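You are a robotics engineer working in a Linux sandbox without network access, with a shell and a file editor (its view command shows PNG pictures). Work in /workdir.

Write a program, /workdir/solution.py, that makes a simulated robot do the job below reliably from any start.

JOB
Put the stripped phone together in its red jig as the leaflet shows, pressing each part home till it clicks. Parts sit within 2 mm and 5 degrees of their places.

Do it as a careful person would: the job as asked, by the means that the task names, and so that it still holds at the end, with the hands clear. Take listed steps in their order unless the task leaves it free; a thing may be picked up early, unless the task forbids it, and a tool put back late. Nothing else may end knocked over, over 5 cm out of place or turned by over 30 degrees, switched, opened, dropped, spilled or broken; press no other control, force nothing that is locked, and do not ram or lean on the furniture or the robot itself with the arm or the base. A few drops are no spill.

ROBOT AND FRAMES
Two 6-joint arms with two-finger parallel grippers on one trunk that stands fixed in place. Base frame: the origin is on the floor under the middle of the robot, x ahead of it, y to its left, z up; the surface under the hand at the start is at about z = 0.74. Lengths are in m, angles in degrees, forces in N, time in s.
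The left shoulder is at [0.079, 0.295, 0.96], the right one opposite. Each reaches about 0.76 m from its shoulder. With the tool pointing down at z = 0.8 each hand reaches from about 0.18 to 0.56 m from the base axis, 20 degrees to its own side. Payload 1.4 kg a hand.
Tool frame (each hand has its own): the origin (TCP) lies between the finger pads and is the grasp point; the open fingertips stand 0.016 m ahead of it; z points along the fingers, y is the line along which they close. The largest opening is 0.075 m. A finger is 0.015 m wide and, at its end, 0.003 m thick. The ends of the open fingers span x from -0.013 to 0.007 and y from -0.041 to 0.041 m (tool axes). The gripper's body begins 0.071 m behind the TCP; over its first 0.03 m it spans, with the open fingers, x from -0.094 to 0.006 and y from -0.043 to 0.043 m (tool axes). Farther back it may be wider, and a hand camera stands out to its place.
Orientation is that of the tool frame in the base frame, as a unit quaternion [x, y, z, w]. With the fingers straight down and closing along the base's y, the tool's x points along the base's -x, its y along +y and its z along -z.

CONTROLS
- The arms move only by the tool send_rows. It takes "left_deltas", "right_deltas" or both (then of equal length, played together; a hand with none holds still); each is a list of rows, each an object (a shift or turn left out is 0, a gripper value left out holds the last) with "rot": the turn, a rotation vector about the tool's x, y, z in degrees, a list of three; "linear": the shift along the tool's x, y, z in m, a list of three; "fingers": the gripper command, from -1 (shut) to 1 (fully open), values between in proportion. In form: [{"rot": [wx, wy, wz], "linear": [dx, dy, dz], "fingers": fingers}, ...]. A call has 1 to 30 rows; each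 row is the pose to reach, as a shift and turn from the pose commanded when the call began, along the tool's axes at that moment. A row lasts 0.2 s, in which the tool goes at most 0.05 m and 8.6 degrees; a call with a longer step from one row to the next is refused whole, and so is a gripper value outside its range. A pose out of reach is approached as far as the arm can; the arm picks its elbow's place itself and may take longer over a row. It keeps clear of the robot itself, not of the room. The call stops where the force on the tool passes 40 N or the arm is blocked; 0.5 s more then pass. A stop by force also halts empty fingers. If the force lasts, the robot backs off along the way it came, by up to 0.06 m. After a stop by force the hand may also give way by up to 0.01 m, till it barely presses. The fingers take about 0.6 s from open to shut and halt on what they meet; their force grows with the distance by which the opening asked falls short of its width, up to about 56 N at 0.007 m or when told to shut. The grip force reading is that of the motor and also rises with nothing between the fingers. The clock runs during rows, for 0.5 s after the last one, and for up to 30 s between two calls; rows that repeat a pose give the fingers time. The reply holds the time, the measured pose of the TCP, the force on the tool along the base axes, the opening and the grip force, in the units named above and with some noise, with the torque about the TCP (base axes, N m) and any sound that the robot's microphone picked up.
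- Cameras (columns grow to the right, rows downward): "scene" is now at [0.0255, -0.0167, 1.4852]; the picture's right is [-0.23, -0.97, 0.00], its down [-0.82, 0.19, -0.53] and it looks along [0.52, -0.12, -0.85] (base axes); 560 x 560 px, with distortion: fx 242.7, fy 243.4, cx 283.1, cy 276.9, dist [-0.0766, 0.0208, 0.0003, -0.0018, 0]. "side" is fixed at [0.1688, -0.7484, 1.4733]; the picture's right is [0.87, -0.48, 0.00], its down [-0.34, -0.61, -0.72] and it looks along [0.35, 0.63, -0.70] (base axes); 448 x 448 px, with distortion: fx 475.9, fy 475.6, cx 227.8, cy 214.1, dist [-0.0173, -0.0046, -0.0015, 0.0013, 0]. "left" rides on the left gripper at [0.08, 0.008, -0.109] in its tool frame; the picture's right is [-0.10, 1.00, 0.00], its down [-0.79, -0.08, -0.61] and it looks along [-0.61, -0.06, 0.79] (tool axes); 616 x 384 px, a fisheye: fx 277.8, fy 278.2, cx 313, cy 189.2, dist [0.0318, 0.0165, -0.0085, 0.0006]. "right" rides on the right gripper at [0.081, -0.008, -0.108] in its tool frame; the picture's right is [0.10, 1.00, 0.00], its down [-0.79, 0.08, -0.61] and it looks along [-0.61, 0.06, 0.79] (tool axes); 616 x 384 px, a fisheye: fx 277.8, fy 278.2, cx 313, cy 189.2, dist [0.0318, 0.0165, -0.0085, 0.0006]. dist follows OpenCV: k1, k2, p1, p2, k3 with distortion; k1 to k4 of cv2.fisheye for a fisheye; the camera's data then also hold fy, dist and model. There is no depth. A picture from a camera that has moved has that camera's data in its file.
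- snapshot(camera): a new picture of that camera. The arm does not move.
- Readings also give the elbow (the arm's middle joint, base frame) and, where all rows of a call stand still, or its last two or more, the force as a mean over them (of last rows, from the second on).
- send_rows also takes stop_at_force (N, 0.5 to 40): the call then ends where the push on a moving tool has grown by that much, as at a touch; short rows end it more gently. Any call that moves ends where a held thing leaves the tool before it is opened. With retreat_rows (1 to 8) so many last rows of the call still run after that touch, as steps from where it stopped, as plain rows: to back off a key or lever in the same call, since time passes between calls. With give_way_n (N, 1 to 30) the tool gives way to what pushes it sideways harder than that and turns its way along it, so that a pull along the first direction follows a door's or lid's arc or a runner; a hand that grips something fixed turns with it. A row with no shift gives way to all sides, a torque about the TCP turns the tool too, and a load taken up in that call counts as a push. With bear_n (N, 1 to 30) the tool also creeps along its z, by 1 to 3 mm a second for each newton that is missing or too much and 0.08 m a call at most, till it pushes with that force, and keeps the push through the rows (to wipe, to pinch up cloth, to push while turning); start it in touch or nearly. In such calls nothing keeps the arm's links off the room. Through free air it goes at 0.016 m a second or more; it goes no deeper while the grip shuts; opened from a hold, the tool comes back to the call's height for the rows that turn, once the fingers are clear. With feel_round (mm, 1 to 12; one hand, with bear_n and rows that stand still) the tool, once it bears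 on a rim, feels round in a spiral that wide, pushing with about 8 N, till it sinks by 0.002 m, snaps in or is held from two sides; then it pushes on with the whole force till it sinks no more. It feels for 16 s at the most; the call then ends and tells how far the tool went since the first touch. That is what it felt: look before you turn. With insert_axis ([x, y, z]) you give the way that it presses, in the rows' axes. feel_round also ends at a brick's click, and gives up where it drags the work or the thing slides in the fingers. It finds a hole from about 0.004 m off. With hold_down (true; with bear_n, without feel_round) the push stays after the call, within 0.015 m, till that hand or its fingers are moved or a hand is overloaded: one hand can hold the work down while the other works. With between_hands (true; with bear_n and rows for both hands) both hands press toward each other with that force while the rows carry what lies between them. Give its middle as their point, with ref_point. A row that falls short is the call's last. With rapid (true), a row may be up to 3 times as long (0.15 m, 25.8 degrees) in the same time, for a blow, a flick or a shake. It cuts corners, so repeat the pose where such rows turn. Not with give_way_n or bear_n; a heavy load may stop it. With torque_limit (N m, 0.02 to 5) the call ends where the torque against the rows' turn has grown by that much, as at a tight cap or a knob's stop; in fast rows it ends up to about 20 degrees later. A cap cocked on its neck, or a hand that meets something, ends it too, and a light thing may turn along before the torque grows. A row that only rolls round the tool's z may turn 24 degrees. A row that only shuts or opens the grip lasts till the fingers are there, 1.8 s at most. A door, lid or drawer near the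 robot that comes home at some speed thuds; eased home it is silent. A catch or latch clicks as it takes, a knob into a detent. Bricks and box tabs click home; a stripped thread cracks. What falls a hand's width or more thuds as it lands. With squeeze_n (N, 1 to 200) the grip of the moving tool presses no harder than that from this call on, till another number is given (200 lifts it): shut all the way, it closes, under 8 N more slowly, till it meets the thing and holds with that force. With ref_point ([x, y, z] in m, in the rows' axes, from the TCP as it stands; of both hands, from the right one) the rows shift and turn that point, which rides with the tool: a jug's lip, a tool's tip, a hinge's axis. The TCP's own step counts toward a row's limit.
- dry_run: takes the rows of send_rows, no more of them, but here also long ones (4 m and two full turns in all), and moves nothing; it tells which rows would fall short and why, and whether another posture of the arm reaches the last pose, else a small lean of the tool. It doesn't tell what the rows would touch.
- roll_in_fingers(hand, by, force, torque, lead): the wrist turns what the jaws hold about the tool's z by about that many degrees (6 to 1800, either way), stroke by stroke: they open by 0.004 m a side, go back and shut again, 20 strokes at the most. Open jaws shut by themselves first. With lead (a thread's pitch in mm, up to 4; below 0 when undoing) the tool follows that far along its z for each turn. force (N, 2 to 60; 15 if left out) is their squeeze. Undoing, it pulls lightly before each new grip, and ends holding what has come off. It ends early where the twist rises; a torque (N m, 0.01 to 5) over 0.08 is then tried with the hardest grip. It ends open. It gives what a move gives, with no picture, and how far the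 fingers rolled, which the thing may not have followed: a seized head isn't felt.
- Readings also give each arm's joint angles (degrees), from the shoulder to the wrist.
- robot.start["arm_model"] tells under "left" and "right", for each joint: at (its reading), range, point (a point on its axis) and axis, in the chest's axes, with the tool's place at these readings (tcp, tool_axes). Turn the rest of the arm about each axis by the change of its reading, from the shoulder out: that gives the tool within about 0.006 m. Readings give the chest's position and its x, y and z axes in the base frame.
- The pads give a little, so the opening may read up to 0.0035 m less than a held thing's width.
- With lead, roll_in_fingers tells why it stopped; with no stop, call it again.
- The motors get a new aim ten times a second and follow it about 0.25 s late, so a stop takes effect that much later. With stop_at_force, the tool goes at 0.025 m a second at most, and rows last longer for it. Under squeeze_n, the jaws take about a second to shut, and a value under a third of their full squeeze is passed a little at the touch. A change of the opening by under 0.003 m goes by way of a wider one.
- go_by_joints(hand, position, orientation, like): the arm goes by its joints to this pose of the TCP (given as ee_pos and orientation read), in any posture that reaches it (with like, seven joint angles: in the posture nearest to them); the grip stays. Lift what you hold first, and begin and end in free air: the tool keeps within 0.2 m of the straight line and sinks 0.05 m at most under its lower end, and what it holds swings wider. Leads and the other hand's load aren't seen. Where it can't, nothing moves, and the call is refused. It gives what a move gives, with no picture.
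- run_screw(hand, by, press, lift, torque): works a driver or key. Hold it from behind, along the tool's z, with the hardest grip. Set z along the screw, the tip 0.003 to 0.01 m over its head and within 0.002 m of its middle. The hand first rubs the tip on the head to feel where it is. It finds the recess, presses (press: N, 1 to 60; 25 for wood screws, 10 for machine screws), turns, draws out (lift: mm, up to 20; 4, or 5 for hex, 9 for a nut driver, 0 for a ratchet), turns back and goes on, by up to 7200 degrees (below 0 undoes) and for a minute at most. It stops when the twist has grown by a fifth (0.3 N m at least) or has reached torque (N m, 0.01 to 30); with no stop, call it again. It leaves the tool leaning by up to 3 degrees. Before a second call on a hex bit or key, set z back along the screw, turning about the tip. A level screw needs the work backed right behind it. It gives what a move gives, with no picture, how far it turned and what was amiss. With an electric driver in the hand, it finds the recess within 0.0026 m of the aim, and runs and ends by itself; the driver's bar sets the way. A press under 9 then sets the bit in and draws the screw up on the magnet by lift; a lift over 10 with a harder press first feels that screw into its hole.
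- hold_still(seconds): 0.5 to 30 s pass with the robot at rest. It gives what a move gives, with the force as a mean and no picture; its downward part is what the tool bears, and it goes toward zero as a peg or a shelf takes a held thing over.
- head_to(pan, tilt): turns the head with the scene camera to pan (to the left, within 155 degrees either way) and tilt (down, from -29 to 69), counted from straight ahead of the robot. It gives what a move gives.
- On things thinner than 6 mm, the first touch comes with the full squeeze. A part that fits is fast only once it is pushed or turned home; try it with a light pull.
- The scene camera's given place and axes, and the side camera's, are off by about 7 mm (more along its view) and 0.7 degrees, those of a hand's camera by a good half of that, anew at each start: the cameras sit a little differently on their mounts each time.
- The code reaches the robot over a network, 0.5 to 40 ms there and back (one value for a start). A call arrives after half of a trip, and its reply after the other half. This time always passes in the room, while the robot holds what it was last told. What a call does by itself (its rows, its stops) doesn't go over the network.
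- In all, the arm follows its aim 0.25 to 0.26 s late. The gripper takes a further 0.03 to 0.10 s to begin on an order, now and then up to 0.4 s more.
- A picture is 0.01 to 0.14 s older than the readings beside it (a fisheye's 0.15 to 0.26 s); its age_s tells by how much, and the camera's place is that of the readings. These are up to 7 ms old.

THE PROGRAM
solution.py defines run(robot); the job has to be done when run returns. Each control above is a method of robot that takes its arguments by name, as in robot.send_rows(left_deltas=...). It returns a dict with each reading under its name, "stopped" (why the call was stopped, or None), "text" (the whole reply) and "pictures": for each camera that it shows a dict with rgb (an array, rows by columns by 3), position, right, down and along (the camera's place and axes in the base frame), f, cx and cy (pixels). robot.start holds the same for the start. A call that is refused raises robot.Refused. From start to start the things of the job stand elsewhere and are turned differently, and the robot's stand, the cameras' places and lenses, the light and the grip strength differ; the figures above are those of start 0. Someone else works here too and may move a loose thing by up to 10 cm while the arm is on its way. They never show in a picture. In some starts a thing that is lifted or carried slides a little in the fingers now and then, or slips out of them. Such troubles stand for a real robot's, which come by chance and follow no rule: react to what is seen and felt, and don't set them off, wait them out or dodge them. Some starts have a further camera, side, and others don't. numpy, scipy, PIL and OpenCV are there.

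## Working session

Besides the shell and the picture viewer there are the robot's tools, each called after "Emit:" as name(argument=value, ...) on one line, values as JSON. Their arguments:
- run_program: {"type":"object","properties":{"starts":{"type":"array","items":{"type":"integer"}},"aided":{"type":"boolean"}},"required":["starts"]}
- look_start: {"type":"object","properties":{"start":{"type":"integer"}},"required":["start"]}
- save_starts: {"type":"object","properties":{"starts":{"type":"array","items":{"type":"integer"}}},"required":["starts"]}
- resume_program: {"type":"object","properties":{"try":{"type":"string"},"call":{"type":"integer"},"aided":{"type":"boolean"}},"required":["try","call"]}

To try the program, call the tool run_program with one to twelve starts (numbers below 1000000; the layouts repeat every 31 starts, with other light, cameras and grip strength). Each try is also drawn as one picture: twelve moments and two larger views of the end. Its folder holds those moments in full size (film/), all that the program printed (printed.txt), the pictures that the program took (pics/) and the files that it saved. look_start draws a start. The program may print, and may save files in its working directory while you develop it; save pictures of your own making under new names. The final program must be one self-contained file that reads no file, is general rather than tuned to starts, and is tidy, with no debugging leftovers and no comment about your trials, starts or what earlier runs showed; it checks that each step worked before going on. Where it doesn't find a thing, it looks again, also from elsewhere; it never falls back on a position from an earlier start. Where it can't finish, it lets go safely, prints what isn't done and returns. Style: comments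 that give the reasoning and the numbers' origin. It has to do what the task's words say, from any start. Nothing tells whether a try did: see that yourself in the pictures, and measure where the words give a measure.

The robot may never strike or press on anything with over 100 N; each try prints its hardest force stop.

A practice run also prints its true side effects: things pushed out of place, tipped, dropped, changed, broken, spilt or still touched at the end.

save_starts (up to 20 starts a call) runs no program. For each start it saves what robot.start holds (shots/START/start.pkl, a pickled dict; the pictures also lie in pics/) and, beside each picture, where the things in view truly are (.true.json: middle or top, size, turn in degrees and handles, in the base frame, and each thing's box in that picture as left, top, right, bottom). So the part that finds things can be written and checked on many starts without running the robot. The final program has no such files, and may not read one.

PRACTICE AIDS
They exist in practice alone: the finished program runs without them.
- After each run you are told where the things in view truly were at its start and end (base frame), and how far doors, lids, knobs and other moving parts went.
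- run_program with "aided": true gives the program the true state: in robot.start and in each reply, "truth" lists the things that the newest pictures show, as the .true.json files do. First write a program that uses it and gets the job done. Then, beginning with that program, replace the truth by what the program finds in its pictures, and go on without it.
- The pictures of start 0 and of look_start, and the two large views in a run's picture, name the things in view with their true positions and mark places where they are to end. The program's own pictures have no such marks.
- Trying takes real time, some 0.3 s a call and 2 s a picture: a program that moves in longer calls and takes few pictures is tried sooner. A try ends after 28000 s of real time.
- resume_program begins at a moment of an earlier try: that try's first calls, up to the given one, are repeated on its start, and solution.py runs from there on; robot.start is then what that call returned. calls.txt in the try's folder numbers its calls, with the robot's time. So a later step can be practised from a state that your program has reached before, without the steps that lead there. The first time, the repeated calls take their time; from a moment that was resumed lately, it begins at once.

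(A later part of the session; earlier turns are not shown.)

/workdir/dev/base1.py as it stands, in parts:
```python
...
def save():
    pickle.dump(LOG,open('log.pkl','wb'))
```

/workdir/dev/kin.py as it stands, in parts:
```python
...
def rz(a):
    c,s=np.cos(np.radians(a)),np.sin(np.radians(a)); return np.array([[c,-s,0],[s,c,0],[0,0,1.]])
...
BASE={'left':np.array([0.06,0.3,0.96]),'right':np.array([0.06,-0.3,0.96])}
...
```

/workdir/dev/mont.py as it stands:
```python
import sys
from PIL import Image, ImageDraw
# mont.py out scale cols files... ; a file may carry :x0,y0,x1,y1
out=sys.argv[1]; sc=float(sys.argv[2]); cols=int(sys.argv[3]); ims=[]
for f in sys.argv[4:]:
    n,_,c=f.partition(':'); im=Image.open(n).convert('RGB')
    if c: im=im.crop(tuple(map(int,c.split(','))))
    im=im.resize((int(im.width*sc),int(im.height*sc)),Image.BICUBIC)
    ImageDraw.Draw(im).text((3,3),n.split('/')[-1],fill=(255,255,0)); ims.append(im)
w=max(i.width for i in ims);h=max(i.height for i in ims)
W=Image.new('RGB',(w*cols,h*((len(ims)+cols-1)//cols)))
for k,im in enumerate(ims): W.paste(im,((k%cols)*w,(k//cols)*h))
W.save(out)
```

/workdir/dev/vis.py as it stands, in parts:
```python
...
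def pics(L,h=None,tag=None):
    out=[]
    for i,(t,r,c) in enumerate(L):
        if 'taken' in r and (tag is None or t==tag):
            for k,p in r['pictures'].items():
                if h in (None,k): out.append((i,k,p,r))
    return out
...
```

```bash
cd /workdir; ls runs/004_start0 runs/004_start0/pics | head -60; ls runs/008_start4/pics | head -60; cat dev/j2.py; cat dev/k2.py
```

```text
runs/004_start0:
calls.txt
film
film.png
log.pkl
pics
printed.txt
solution.py

runs/004_start0/pics:
000_left.json
000_left.png
000_right.json
000_right.png
000_scene.json
000_scene.png
000_side.json
000_side.png
002_right.json
002_right.png
003_right.json
003_right.png
005_right.json
005_right.png
007_right.json
007_right.png
010_right.json
010_right.png
012_right.json
012_right.png
016_right.json
016_right.png
018_right.json
018_right.png
020_right.json
020_right.png
022_right.json
022_right.png
025_right.json
025_right.png
027_right.json
027_right.png
031_left.json
031_left.png
033_left.json
033_left.png
035_left.json
035_left.png
037_left.json
037_left.png
039_left.json
039_left.png
042_left.json
042_left.png
045_right.json
045_right.png
049_right.json
049_right.png
052_right.json
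052_right.png
000_left.json
000_left.png
000_right.json
000_right.png
000_scene.json
000_scene.png
000_side.json
000_side.png
005_left.json
005_left.png
007_left.json
007_left.png
009_left.json
009_left.png
012_left.json
012_left.png
014_left.json
014_left.png
016_left.json
016_left.png
019_left.json
019_left.png
021_left.json
021_left.png
023_left.json
023_left.png
025_left.json
025_left.png
028_left.json
028_left.png
030_left.json
030_left.png
032_left.json
032_left.png
034_left.json
034_left.png
037_left.json
037_left.png
041_left.json
041_left.png
043_left.json
043_left.png
045_left.json
045_left.png
047_left.json
047_left.png
052_right.json
052_right.png
054_right.json
054_right.png
057_right.json
057_right.png
059_right.json
059_right.png
061_right.json
061_right.png
063_right.json
063_right.png
066_right.json
066_right.png
import sys;sys.path.insert(0,'dev')
from kin import *; from vis import *
import pickle
from PIL import Image
from scipy.optimize import least_squares
np.set_printoptions(precision=3,suppress=True,linewidth=200)
P=pics(pickle.load(open('runs/005_start0/log.pkl','rb')),'right','jig')+pics(pickle.load(open('runs/004_start0/log.pkl','rb')),'right')[:6]
Two=T_(rz(-90),[0.478,-0.14,0.74])
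names='a b h sa sb sr sz px0 px1 py0 py1 pz cz bias'.split()
m0=np.array([90,53,8,84,47,2.7,8.5,-23,43.5,-24,24,11,11,0])*1e-3
def model(m,cam):
    a,b,h,sa,sb,sr,sz,px0,px1,py0,py1,pz,cz,_=m; S=[];K=[]
    def add(s,k): S.append(s);K.append(np.full(len(s[0]),k))
    def sg(p,q,n,N):
        p,q=np.array(p),np.array(q);t=(np.arange(N)+.5)/N
        return p+t[:,None]*(q-p),np.tile((q-p)/np.linalg.norm(q-p),(N,1)),np.tile(np.array(n,float),(N,1))
    for s in (-1,1):
        z=0 if s*cam[1]>0.053 else h; add(sg([-a+.004,s*b,z],[a-.004,s*b,z],[0,s,0],60),0)
        z=0 if s*cam[0]>0.09 else h; add(sg([s*a,-b+.004,z],[s*a,b-.004,z],[s,0,0],36),0)
        for u in (-1,1):
            t=np.arange(12)/12*2*np.pi; d=np.c_[np.cos(t),np.sin(t),0*t]
            add((np.array([s*sa,u*sb,sz])+sr*d,np.c_[-d[:,1],d[:,0],0*t],-d),1)
        add(sg([-.06,s*.031,cz],[.06,s*.031,cz],[0,-s,0],40),2); add(sg([s*.068,-.023,cz],[s*.068,.023,cz],[-s,0,0],16),2)
    add(sg([px0+.002,py0,pz],[px1-.002,py0,pz],[0,1,0],24),3);add(sg([px0+.002,py1,pz],[px1-.002,py1,pz],[0,-1,0],24),3)
    add(sg([px0,py0+.002,pz],[px0,py1-.002,pz],[1,0,0],18),3);add(sg([px1,py0+.002,pz],[px1,py1-.002,pz],[-1,0,0],18),3)
    return [np.vstack(x) for x in zip(*S)]+[np.concatenate(K)]
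Wt=np.array([[1,-1,0],[1,-1,0],[-.2,-.4,-.4],[.33,.33,.33]])
def meas(p,T,m,rad,kinds):
    cam=inv(T)[:3,3]; X,Tt,N,K=model(m,cam)
    w=Wt[K].copy(); w[K==2]=[0,-1,0]
    q,n,g,ci,co=edge_find(p,p['rgb'].astype(np.float32),app(T,X),Tt@T[:3,:3].T,N@T[:3,:3].T,w,rad)
    ok=(g>6)&np.isin(K,kinds)&((co[:,1]>55)|(K==3))&((ci[:,1]>80)|(K!=3))
    return cam,ok,q,n,K
def res(p,T,m,M):
    cam,ok,q,n,K=M; X=model(m,cam)[0]
    return (np.sum((proj(p,app(T,X))-q)*n,1)+m[-1]*1e3*(K<2))[ok]
Ts=[]
for i,h,p,r in P:
    T=inv(campose(p))@Two
    for rad,k in [(28,[0]),(20,[0]),(10,[0]),(5,[0,1,3]),(3,[0,1,3])]:
        M=meas(p,T,m0,rad,k)
        x=least_squares(lambda x:np.r_[res(p,T@expm(x),m0,M),x[:3]*30,x[3:]*10],np.zeros(6),loss='soft_l1',f_scale=rad/10).x; T=T@expm(x)
    Ts.append(T)
m=m0.copy()
for it in range(3):
    Ms=[meas(p[2],T,m,2.5,[0,1,2,3]) for p,T in zip(P,Ts)]
    def f(x):
        mm=m+x[:len(m)]*1e-3; mm[0]=0.09; mm[-1]=0
        return np.concatenate([res(p[2],T@expm(x[len(m)+6*k:][:6]),mm,M)*np.where(M[4][M[1]]==2,.3,1) for k,(p,T,M) in enumerate(zip(P,Ts,Ms))]+[x[:len(m)]*0.05,[(mm[2]-0.008)*3e3]])
    s=least_squares(f,np.zeros(len(m)+6*len(P)),loss='soft_l1',f_scale=.3)
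    m=m+s.x[:len(m)]*1e-3; Ts=[T@expm(s.x[len(m)+6*k:][:6]) for k,T in enumerate(Ts)]
    print(dict(zip(names,np.round(m*1e3,2).tolist())))
for p,T,M in zip(P,Ts,Ms):
    r=res(p[2],T,m,M);K=M[4][M[1]]
    E=inv(campose(p[2]))@Two@inv(T)
    print([ (int((K==k).sum()),round(float(r[K==k].mean()),2),round(float(r[K==k].std()),2)) for k in range(4) if (K==k).any()],'cam err',(Two@inv(T))[:3,3]*1e3-p[2]['position']*1e3,np.degrees(Rot.from_matrix((Two@inv(T))[:3,:3]@campose(p[2])[:3,:3].T).as_rotvec()))
pickle.dump((P,Ts,m),open('/tmp/jig.pkl','wb'))
o=[ortho(p[2],T,-0.08,0.08,-0.04,0.04,m[11],0.0001).astype(float) for p,T in zip(P,Ts)]
o=np.array(o); o[o.sum(-1)<120]=np.nan
a=np.nan_to_num(np.nanmedian(o,0)).astype(np.uint8)
for x in range(0,1600,100): a[:12,x]=255;a[-12:,x]=255
for y in range(0,800,100): a[y,:12]=255;a[y,-12:]=255
Image.fromarray(a).save('/tmp/a.png')
import sys;sys.path.insert(0,'dev')
from kin import *; from vis import *
import pickle
from scipy.optimize import least_squares
np.set_printoptions(precision=2,suppress=True,linewidth=200)
src=open('dev/j2.py').read()
exec(src[src.index("names="):src.index("Ts=[]")])
mj=np.array([90,52.7,8,82.8,45.4,2.85,9.2,-23.66,41.5,-23.7,23.7,11.25,11,0])*1e-3
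Two=T_(rz(-90),[0.478,-0.14,0.74])
def jigfit(p,T,rads=(28,20,10,5,3,2)):
    for rad in rads:
        M=meas(p,T,mj,rad,[0] if rad>5 else [0,1])
        x=least_squares(lambda x:np.r_[res(p,T@expm(x),mj,M),x[:3]*30,x[3:]*10],np.zeros(6),loss='cauchy',f_scale=rad/10).x; T=T@expm(x)
    return T
def reading(r,h): return np.array(r[h+'_ee_pos']),Rot.from_quat(r[h+'_orientation']).as_matrix()
if __name__=='__main__':
    d=pickle.load(open('shots/0/start.pkl','rb'))
    # nominal camera in tool
    for h in ('left','right'):
        Xs=[]
        for s in range(31):
            d=pickle.load(open(f'shots/{s}/start.pkl','rb')); p,R=reading(d,h)
            X=inv(T_(R,p))@campose(d['pictures'][h]); Xs.append(np.r_[X[:3,3]*1e3,Rot.from_matrix(X[:3,:3]).as_rotvec(degrees=True)])
        print(h,np.round(np.mean(Xs,0),3).tolist(),np.std(Xs,0))
    L=pickle.load(open('runs/006_start0/log.pkl','rb'))
    for i,h,p,r in pics(L,'right'):
        T=jigfit(p,inv(campose(p))@Two)
        C=Two@inv(T); Cn=campose(p); pt,R=reading(r,h); tip=app(inv(Cn),pt+R@[0,0,0.016])
        print(i,L[i-1][0],'read',(pt-[0.478,-0.11,0.787])*1e3,'tip err',(app(C,tip)-app(Cn,tip))*1e3,np.degrees(Rot.from_matrix(C[:3,:3]@Cn[:3,:3].T).as_rotvec()))
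```

View /workdir/start0/pics/000_scene.png

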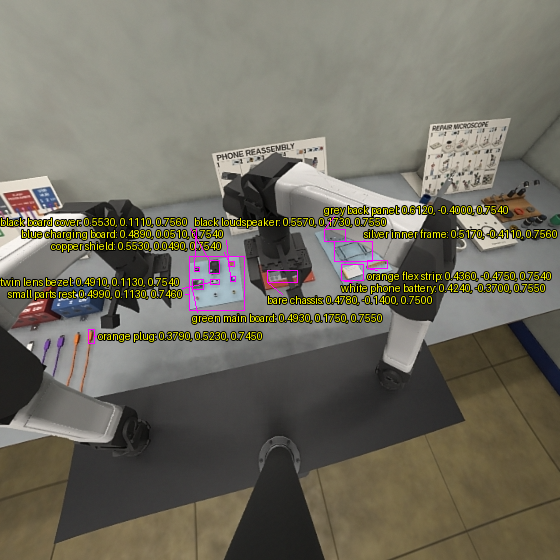

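```bash
cd /workdir; rm -f /tmp/a.png; python3 dev/mont.py /tmp/a.png 1.3 2 runs/004_start0/pics/005_right.png runs/004_start0/pics/012_right.png runs/008_start4/pics/005_left.png runs/008_start4/pics/019_left.png runs/008_start4/pics/057_right.png runs/008_start4/pics/068_right.png; ls runs/008_start4/pics | tail -42 | grep png
```

```text
052_right.png
054_right.png
057_right.png
059_right.png
061_right.png
063_right.png
066_right.png
068_right.png
070_right.png
072_right.png
075_right.png
077_right.png
080_right.png
082_right.png
084_right.png
086_right.png
089_right.png
091_right.png
095_right.png
097_right.png
099_right.png
```

View /tmp/a.png

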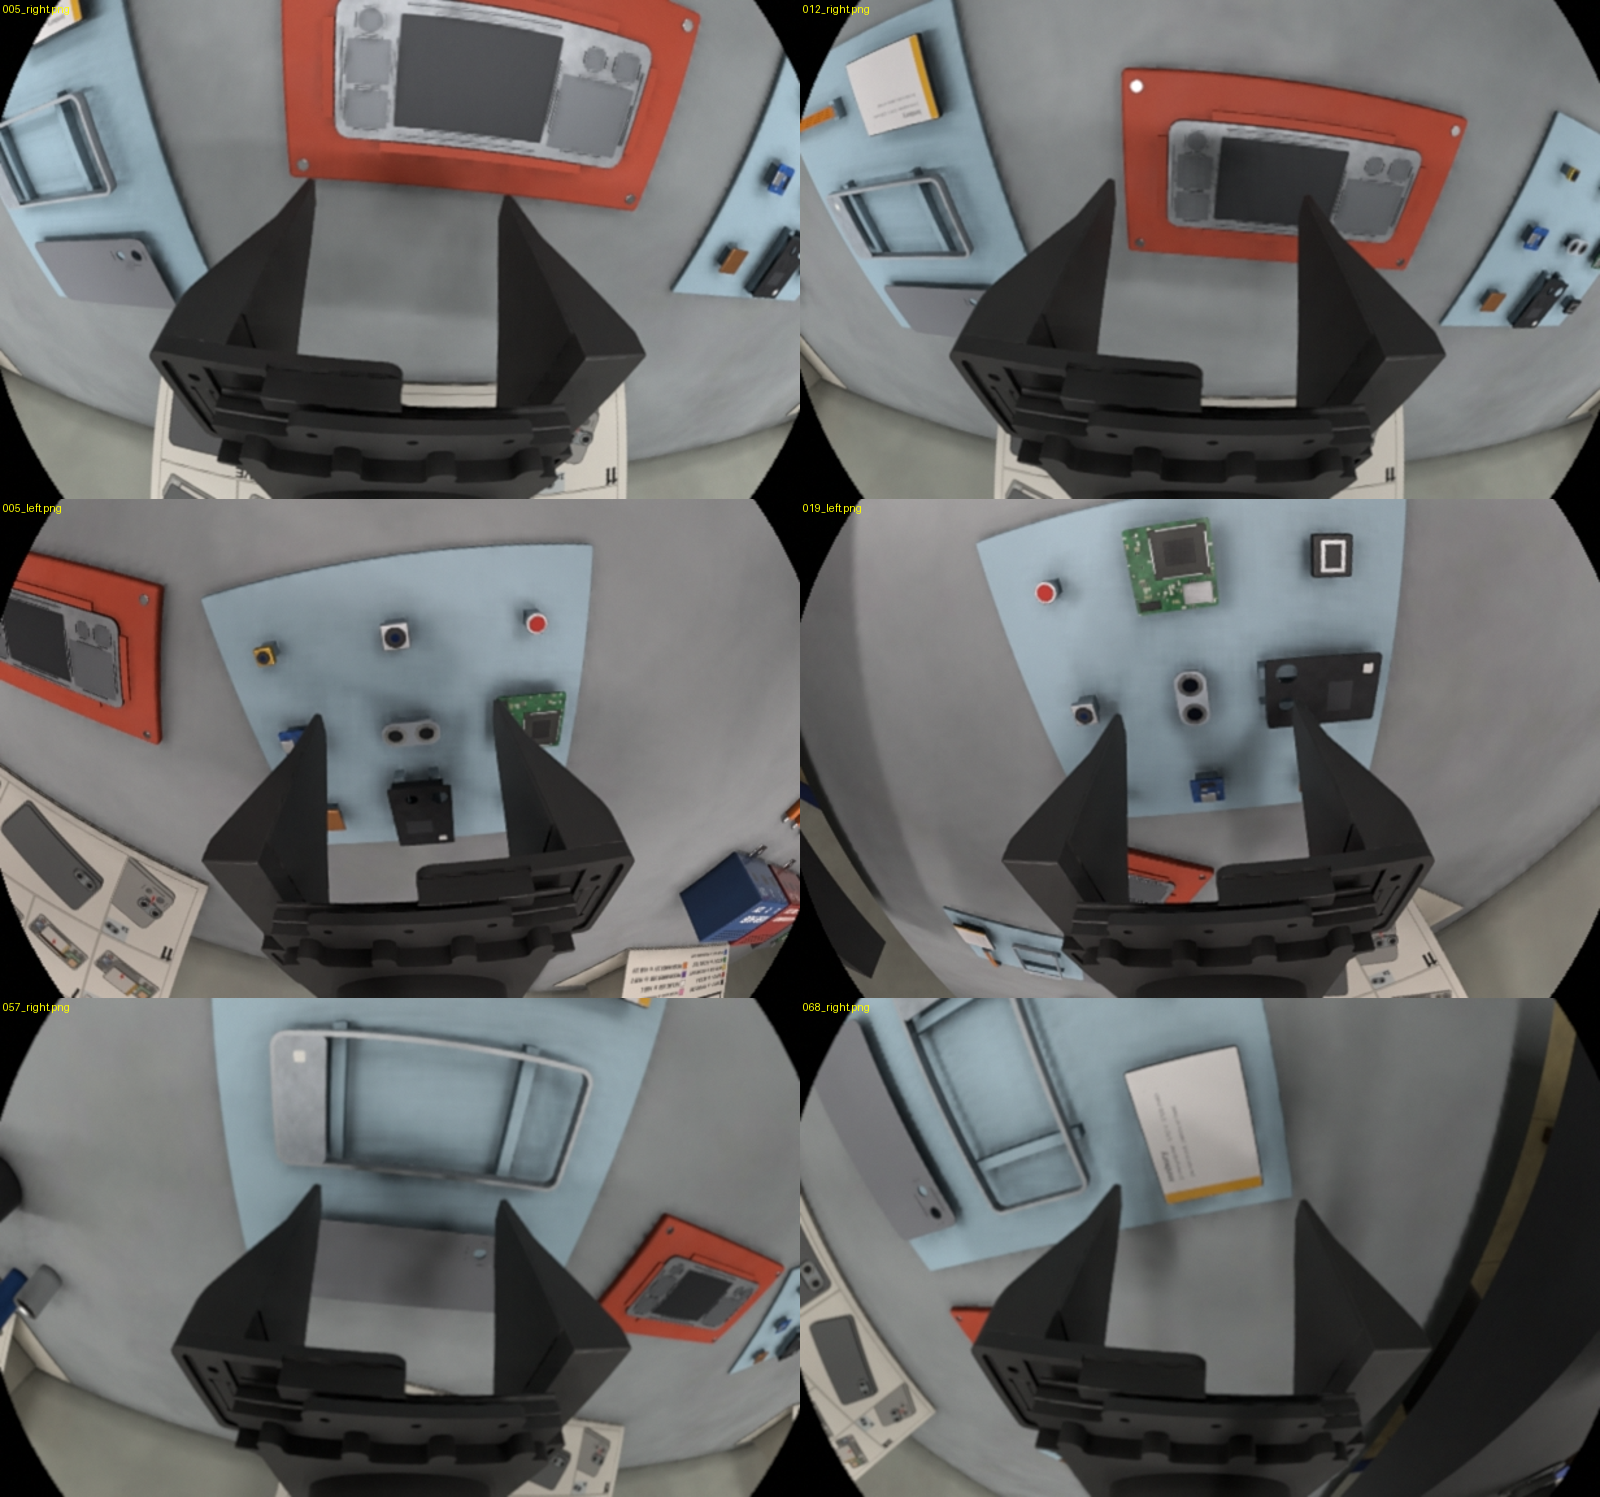

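```bash
cd /workdir; cat > dev/lay.py <<'EOF'
import json,glob,numpy as np,sys
sys.path.insert(0,'dev')
from kin import *
SM={'main camera':(0,-62),'macro camera':(62,-62),'vibration motor':(-62,-62),'green main board':(-62,-8),'twin lens bezel':(0,-8),'blue charging board':(62,-8),'black loudspeaker':(-62,56),'black board cover':(0,54),'copper shield':(62,56),'small parts rest':(0,0)}
LG={'white phone battery':(-52,-92),'orange flex strip':(54,-92),'silver inner frame':(0,-4),'grey back panel':(0,92),'large parts rest':(0,0)}
def layout(s):
    T={}
    for f in glob.glob(f'shots/{s}/pics/*.true.json'):
        for t in json.load(open(f))['things']: T[t['name']]=t
    out={}
    for nm,D in (('small',SM),('large',LG)):
        c=[np.array(T[k]['centre'][:2])-rz(T[k]['yaw'])[:2,:2]@np.array(D[k])*1e-3 for k in D if k in T]
        y=[T[k]['yaw'] for k in D if k in T]
        out[nm]=(np.mean(c,0),np.median(y)) if c else None
    out['jig']=np.array(T['bare chassis']['centre'][:2]) if 'bare chassis' in T else None
    return out,T
if __name__=='__main__':
    for s in range(31):
        L,T=layout(s)
        f=lambda c,y,p:c+rz(y)[:2,:2]@np.array(p)*1e-3
        r=lambda h,p:np.linalg.norm(p-BASE[h][:2])
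        sm=[f(*L['small'],p) for p in SM.values()]
        print(s,'jig',L['jig'],'small',np.round(L['small'][0],3),L['small'][1],'maxL %.3f'%max(r('left',p) for p in sm),'minR %.3f'%min(r('right',p) for p in sm),'large',*( (np.round(L['large'][0],3),L['large'][1],[round(r('right',f(*L['large'],p)),3) for p in list(LG.values())[:4]]) if L['large'] else ()))
EOF
python3 dev/lay.py | sed 's/np.float64//g'
```

```text
0 jig [ 0.478 -0.14 ] small [0.499 0.113] -92.0 maxL 0.553 minR 0.515 large [ 0.521 -0.411] -83.0 [(0.37), (0.415), (0.47), (0.561)]
1 jig [ 0.478 -0.09 ] small [0.43  0.172] -111.0 maxL 0.454 minR 0.524 large [ 0.472 -0.315] -102.0 [(0.337), (0.315), (0.408), (0.503)]
2 jig None small [0.542 0.084] -57.0 maxL 0.611 minR 0.552 large [ 0.501 -0.482] -111.0 [(0.387), (0.39), (0.473), (0.569)]
3 jig [ 0.478 -0.09 ] small [0.517 0.194] -120.0 maxL 0.542 minR 0.601 large [ 0.517 -0.346] -100.0 [(0.376), (0.366), (0.455), (0.551)]
4 jig [ 0.478 -0.14 ] small [0.46  0.102] -60.0 maxL 0.529 minR 0.493 large [ 0.412 -0.392] -81.0 [(0.259), (0.313), (0.36), (0.45)]
5 jig None small [0.531 0.186] -126.0 maxL 0.561 minR 0.609 large [ 0.473 -0.362] -77.0 [(0.313), (0.362), (0.414), (0.505)]
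6 jig [ 0.478 -0.09 ] small [0.53  0.151] -77.0 maxL 0.573 minR 0.567 large [ 0.506 -0.336] -98.0 [(0.363), (0.356), (0.444), (0.539)]
7 jig [ 0.528 -0.14 ] small [0.526 0.135] -94.0 maxL 0.567 minR 0.550 large [ 0.466 -0.402] -85.0 [(0.315), (0.359), (0.415), (0.507)]
8 jig [ 0.478 -0.14 ] small [0.513 0.112] -89.0 maxL 0.568 minR 0.525 large [ 0.483 -0.39 ] -64.0 [(0.328), (0.406), (0.429), (0.508)]
9 jig [ 0.478 -0.24 ] small [ 0.493 -0.013] -79.0 maxL 0.618 minR 0.439 large [ 0.485 -0.495] -114.0 [(0.379), (0.38), (0.464), (0.56)]
10 jig [ 0.478 -0.14 ] small [0.429 0.089] -94.0 maxL 0.504 minR 0.449 large [ 0.468 -0.392] -77.0 [(0.313), (0.37), (0.415), (0.503)]
11 jig [ 0.478 -0.14 ] small [0.459 0.148] -108.0 maxL 0.489 minR 0.519 large [ 0.485 -0.388] -92.0 [(0.336), (0.359), (0.43), (0.525)]
12 jig [ 0.478 -0.14 ] small [0.519 0.09 ] -119.0 maxL 0.568 minR 0.523 large [ 0.525 -0.422] -123.0 [(0.417), (0.377), (0.477), (0.569)]
13 jig None small [0.468 0.174] -55.0 maxL 0.511 minR 0.552 large [ 0.495 -0.355] -68.0 [(0.333), (0.395), (0.435), (0.521)]
14 jig [ 0.578 -0.14 ] small [0.505 0.07 ] -74.0 maxL 0.585 minR 0.498 large [ 0.578 -0.396] -116.0 [(0.458), (0.424), (0.523), (0.616)]
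15 jig [ 0.478 -0.19 ] small [0.503 0.061] -124.0 maxL 0.568 minR 0.497 large [ 0.533 -0.462] -64.0 [(0.399), (0.484), (0.497), (0.569)]
16 jig [ 0.478 -0.04 ] small [0.519 0.207] -96.0 maxL 0.533 minR 0.597 large [ 0.48 -0.3 ] -63.0 [(0.314), (0.373), (0.416), (0.503)]
17 jig [ 0.578 -0.14 ] small [0.517 0.07 ] -69.0 maxL 0.595 minR 0.512 large [ 0.557 -0.377] -112.0 [(0.432), (0.403), (0.499), (0.593)]
18 jig None small [0.438 0.155] -103.0 maxL 0.473 minR 0.509 large [ 0.557 -0.341] -85.0 [(0.401), (0.423), (0.495), (0.59)]
19 jig [ 0.478 -0.14 ] small [0.454 0.098] -59.0 maxL 0.525 minR 0.487 large [ 0.555 -0.38 ] -81.0 [(0.398), (0.438), (0.498), (0.59)]
20 jig [ 0.528 -0.14 ] small [0.496 0.133] -112.0 maxL 0.528 minR 0.534 large [ 0.605 -0.35 ] -88.0 [(0.451), (0.468), (0.544), (0.639)]
21 jig None small [0.467 0.185] -88.0 maxL 0.497 minR 0.545 large [ 0.497 -0.367] -77.0 [(0.338), (0.386), (0.439), (0.529)]
22 jig [ 0.478 -0.14 ] small [0.498 0.105] -86.0 maxL 0.559 minR 0.510 large [ 0.51  -0.375] -105.0 [(0.375), (0.363), (0.453), (0.548)]
23 jig [ 0.478 -0.14 ] small [0.472 0.149] -125.0 maxL 0.511 minR 0.542 large [ 0.418 -0.395] -79.0 [(0.265), (0.323), (0.367), (0.455)]
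24 jig [ 0.478 -0.19 ] small [0.433 0.093] -78.0 maxL 0.509 minR 0.456 large [ 0.473 -0.448] -93.0 [(0.337), (0.374), (0.435), (0.528)]
25 jig None small [0.519 0.086] -60.0 maxL 0.589 minR 0.530 large [ 0.665 -0.401] -99.0 [(0.524), (0.525), (0.609), (0.705)]
26 jig [ 0.528 -0.09 ] small [0.501 0.141] -82.0 maxL 0.548 minR 0.537 large [ 0.483 -0.372] -111.0 [(0.356), (0.33), (0.425), (0.519)]
27 jig [ 0.478 -0.19 ] small [0.532 0.068] -103.0 maxL 0.597 minR 0.511 large [ 0.493 -0.422] -107.0 [(0.363), (0.36), (0.446), (0.542)]
28 jig [ 0.478 -0.14 ] small [0.414 0.135] -83.0 maxL 0.471 minR 0.473 large [ 0.515 -0.428] -67.0 [(0.369), (0.446), (0.469), (0.547)]
29 jig [ 0.478 -0.14 ] small [0.44  0.109] -112.0 maxL 0.489 minR 0.480 large [ 0.427 -0.358] -91.0 [(0.276), (0.296), (0.368), (0.463)]
30 jig [ 0.478 -0.14 ] small [0.579 0.125] -110.0 maxL 0.608 minR 0.586 large [ 0.437 -0.422] -64.0 [(0.295), (0.381), (0.393), (0.466)]
```

```bash
cd /workdir; cat dev/r1.py; cat dev/kinfit.py | head -60; python3 - <<'EOF'
import pickle,numpy as np
d=pickle.load(open('shots/0/start.pkl','rb'))
print(d.keys()); print(d['text'][:1500])
for h in ('left','right'): print(d['arm_model'][h])
EOF
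rm -f /tmp/a.png; python3 - <<'EOF'
import sys;sys.path.insert(0,'dev')
from vis import *
import pickle
from PIL import Image
L=pickle.load(open('runs/005_start0/log.pkl','rb'))
P=pics(L,'right','fing'); print([(i,r['right_grip_width']) for i,h,p,r in P])
ims=[cv2.resize((255*(p['rgb'][120:330,110:510]/255.)**0.55).astype(np.uint8),None,fx=2,fy=2,interpolation=cv2.INTER_CUBIC) for i,h,p,r in P]
Image.fromarray(np.vstack([np.hstack(ims[k:k+2]) for k in (0,2,4)])).save('/tmp/a.png')
EOF
```

```text
import sys;sys.path.insert(0,'dev')
from kin import *; from vis import *
import pickle,json,glob
from PIL import Image
from scipy.optimize import least_squares
np.set_printoptions(precision=2,suppress=True,linewidth=200)
# part places in the rests' frames, from all starts
acc={}
for s in range(31):
    T={}
    for f in glob.glob(f'shots/{s}/pics/*.true.json'):
        for t in json.load(open(f))['things']: T[t['name']]=t
    for rest,names in [('small parts rest',['main camera','macro camera','vibration motor','green main board','twin lens bezel','blue charging board','black loudspeaker','black board cover','copper shield']),('large parts rest',['white phone battery','orange flex strip','silver inner frame','grey back panel'])]:
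        if rest in T:
            for n in names:
                if n in T: acc.setdefault(n,[]).append(np.r_[(rz(-T[rest]['yaw'])@(np.array(T[n]['centre'])-T[rest]['centre']))[:2]*1e3,T[n]['yaw']-T[rest]['yaw']])
for n,v in acc.items(): print(n,len(v),np.mean(v,0),np.std(v,0))
L=pickle.load(open('runs/008_start4/log.pkl','rb'))
out={}
for tag,c,yaw,(a,b) in [('small',[0.46,0.102],-60,(0.092,0.095)),('large',[0.412,-0.392],-81,(0.102,0.131))]:
    P=pics(L,None,tag); Two=T_(rz(yaw),[*c,0.74]); Ts=[]
    S=[seg([-a+.003,s*b,0.001],[a-.003,s*b,0.001],[0,s,0],.003) for s in (-1,1)]+[seg([s*a,-b+.003,0.001],[s*a,b-.003,0.001],[s,0,0],.003) for s in (-1,1)]
    X,Tt,N=[np.vstack(x) for x in zip(*S)]; K=np.concatenate([np.full(len(s[0]),k) for k,s in enumerate(S)])
    for i,h,p,r in P:
        T=inv(campose(p))@Two; img=p['rgb'].astype(np.float32)
        for rad in (30,20,10,5,3):
            q,n,g,ci,co=edge_find(p,img,app(T,X),Tt@T[:3,:3].T,N@T[:3,:3].T,np.array([-1,0,1.]),rad)
            ok=(g>3)&(co[:,1]>70)&(ci[:,1]>90)
            f=lambda x:np.sum((proj(p,app(T@expm(x),X))-q)*n,1)[ok]
            x=least_squares(lambda x:np.r_[f(x),x[:3]*30,x[3:]*10],np.zeros(6),loss='cauchy',f_scale=rad/10).x; rr=f(x);T=T@expm(x)
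        print(tag,i,np.bincount(K[ok],minlength=4),round(np.median(abs(rr)),2),(Two@inv(T))[:3,3]*1e3-p['position']*1e3,np.degrees(Rot.from_matrix((Two@inv(T))[:3,:3]@campose(p)[:3,:3].T).as_rotvec()))
        Ts.append(T)
    out[tag]=(P,Ts)
pickle.dump(out,open('/tmp/rest.pkl','wb'))
import pickle,numpy as np
from scipy.spatial.transform import Rotation as Rot
for s in [0,1,2,5,9]:
    d=pickle.load(open(f'shots/{s}/start.pkl','rb'))
    for h in ('left','right'):
        m=d['arm_model'][h]; P=np.array(m['point']);A=np.array(m['axis']);T=np.array(m['tool_axes']);t=np.array(m['tcp'])
        z=T[2]
        # W: intersection of axis 6 and 7
        M=np.c_[A[5],-A[6]]; u=np.linalg.lstsq(M,P[6]-P[5],rcond=None)[0]; W=P[5]+u[0]*A[5]
        print(s,h,P[0],np.round([np.linalg.norm((P[1]-P[0])[:2]),np.linalg.norm(P[3]-P[1]),np.linalg.norm(P[4]-P[3]),np.linalg.norm(W-P[4]),(W-P[4])@A[5],(W-P[4])@A[4]],4),np.round(T@(t-W),4),np.round(T@A[6],3), np.round(np.array(d[h+'_ee_pos'])-t,4))
dict_keys(['stopped', 'text', 'clock', 'left_ee_pos', 'left_orientation', 'left_force', 'left_moment', 'left_grip_width', 'left_grasp_force', 'left_joint angles', 'left_elbow', 'right_ee_pos', 'right_orientation', 'right_force', 'right_moment', 'right_grip_width', 'right_grasp_force', 'right_joint angles', 'right_elbow', 'chest position', 'chest axes', 'head pan, tilt', 'pictures', 'arm_model'])
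clock: 0.0
left_ee_pos: [0.323, 0.229, 0.959]
left_orientation: [0.001, 1.0, 0.003, 0.004]
left_force: [-0.2, -0.1, -0.4]
left_moment: [0.02, 0.03, -0.03]
left_grip_width: 0.0751
left_grasp_force: 0.0
left_joint angles: [13.3, 9.3, 0.0, 99.3, 71.2, 90.5, 13.2]
left_elbow: [0.1186, 0.2848, 1.2211]
right_ee_pos: [0.2696, -0.0664, 1.0133]
right_orientation: [0.0, 1.0, 0.006, 0.012]
right_force: [0.7, 0.8, 0.0]
right_moment: [0.01, 0.0, -0.01]
right_grip_width: 0.0749
right_grasp_force: 0.1
right_joint angles: [42.8, 15.2, 0.0, 79.4, 83.8, 90.4, 42.8]
right_elbow: [0.1241, -0.2402, 1.2162]
chest position: [-0.0, -0.0001, 0.9602]
chest axes: [[1.0, -0.0002, 0.0], [0.0002, 1.0, 0.0], [0.0, 0.0, 1.0]]
head pan, tilt: [-13.1, 57.9]
{'at': [13.26, 9.27, 0.0, 99.25, 71.18, 90.48, 13.19], 'range': [[-148.0, 173.0], [-88.0, 118.0], [0.0, 0.0], [2.0, 175.0], [-88.0, 88.0], [2.0, 178.0], [-118.0, 118.0]], 'point': [[0.06, 0.3, -0.0409], [0.0795, 0.2954, 0.0], [0.0795, 0.2954, 0.0], [0.1209, 0.2856, 0.2606], [0.3655, 0.228, 0.2396], [0.4043, 0.2188, 0.1658], [0.3661, 0.2281, 0.1303]], 'axis': [[0.0, 0.0, -1.0], [0.2294, 0.9733, 0.0], [0.0, 0.0, 0.0], [0.2294, 0.9733, 0.0], [0.2294, 0.9733, 0.0], [0.9733, -0.2294, 0.0051], [-0.0069, -0.0069, 1.0]], 'slides': [False, False, False, False, False, False, False], 'tcp': [0.3231, 0.2291, -0.001], 'tool_axes': [[-1.0, 0.0013, -0.0069], [0.0012, 1.0, 0.0069], [0.0069, 0.0069, -1.0]]}
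{'at': [42.85, 15.24, 0.0, 79.45, 83.83, 90.41, 42.8], 'range': [[-148.0, 173.0], [-88.0, 118.0], [0.0, 0.0], [2.0, 175.0], [-88.0, 88.0], [2.0, 178.0], [-118.0, 118.0]], 'point': [[0.06, -0.3, -0.0409], [0.0746, -0.2864, 0.0], [0.0746, -0.2864, 0.0], [0.1255, -0.2392, 0.2547], [0.3081, -0.0698, 0.2945], [0.3385, -0.0417, 0.2215], [0.3104, -0.0681, 0.1852]], 'axis': [[0.0, 0.0, 1.0], [-0.6801, 0.7331, 0.0], [0.0, 0.0, 0.0], [-0.6801, 0.7331, 0.0], [-0.6801, 0.7331, 0.0], [-0.7329, -0.6798, -0.0258], [0.0237, 0.0123, -0.9996]], 'slides': [False, False, False, False, False, False, False], 'tcp': [0.2695, -0.0665, 0.0532], 'tool_axes': [[-0.9997, -0.0005, -0.0237], [-0.0008, 0.9999, 0.0123], [0.0237, 0.0123, -0.9996]]}
[(16, 0.0749), (18, 0.0559), (20, 0.038), (22, 0.0189), (24, 0.0096), (26, 0.0)]
```

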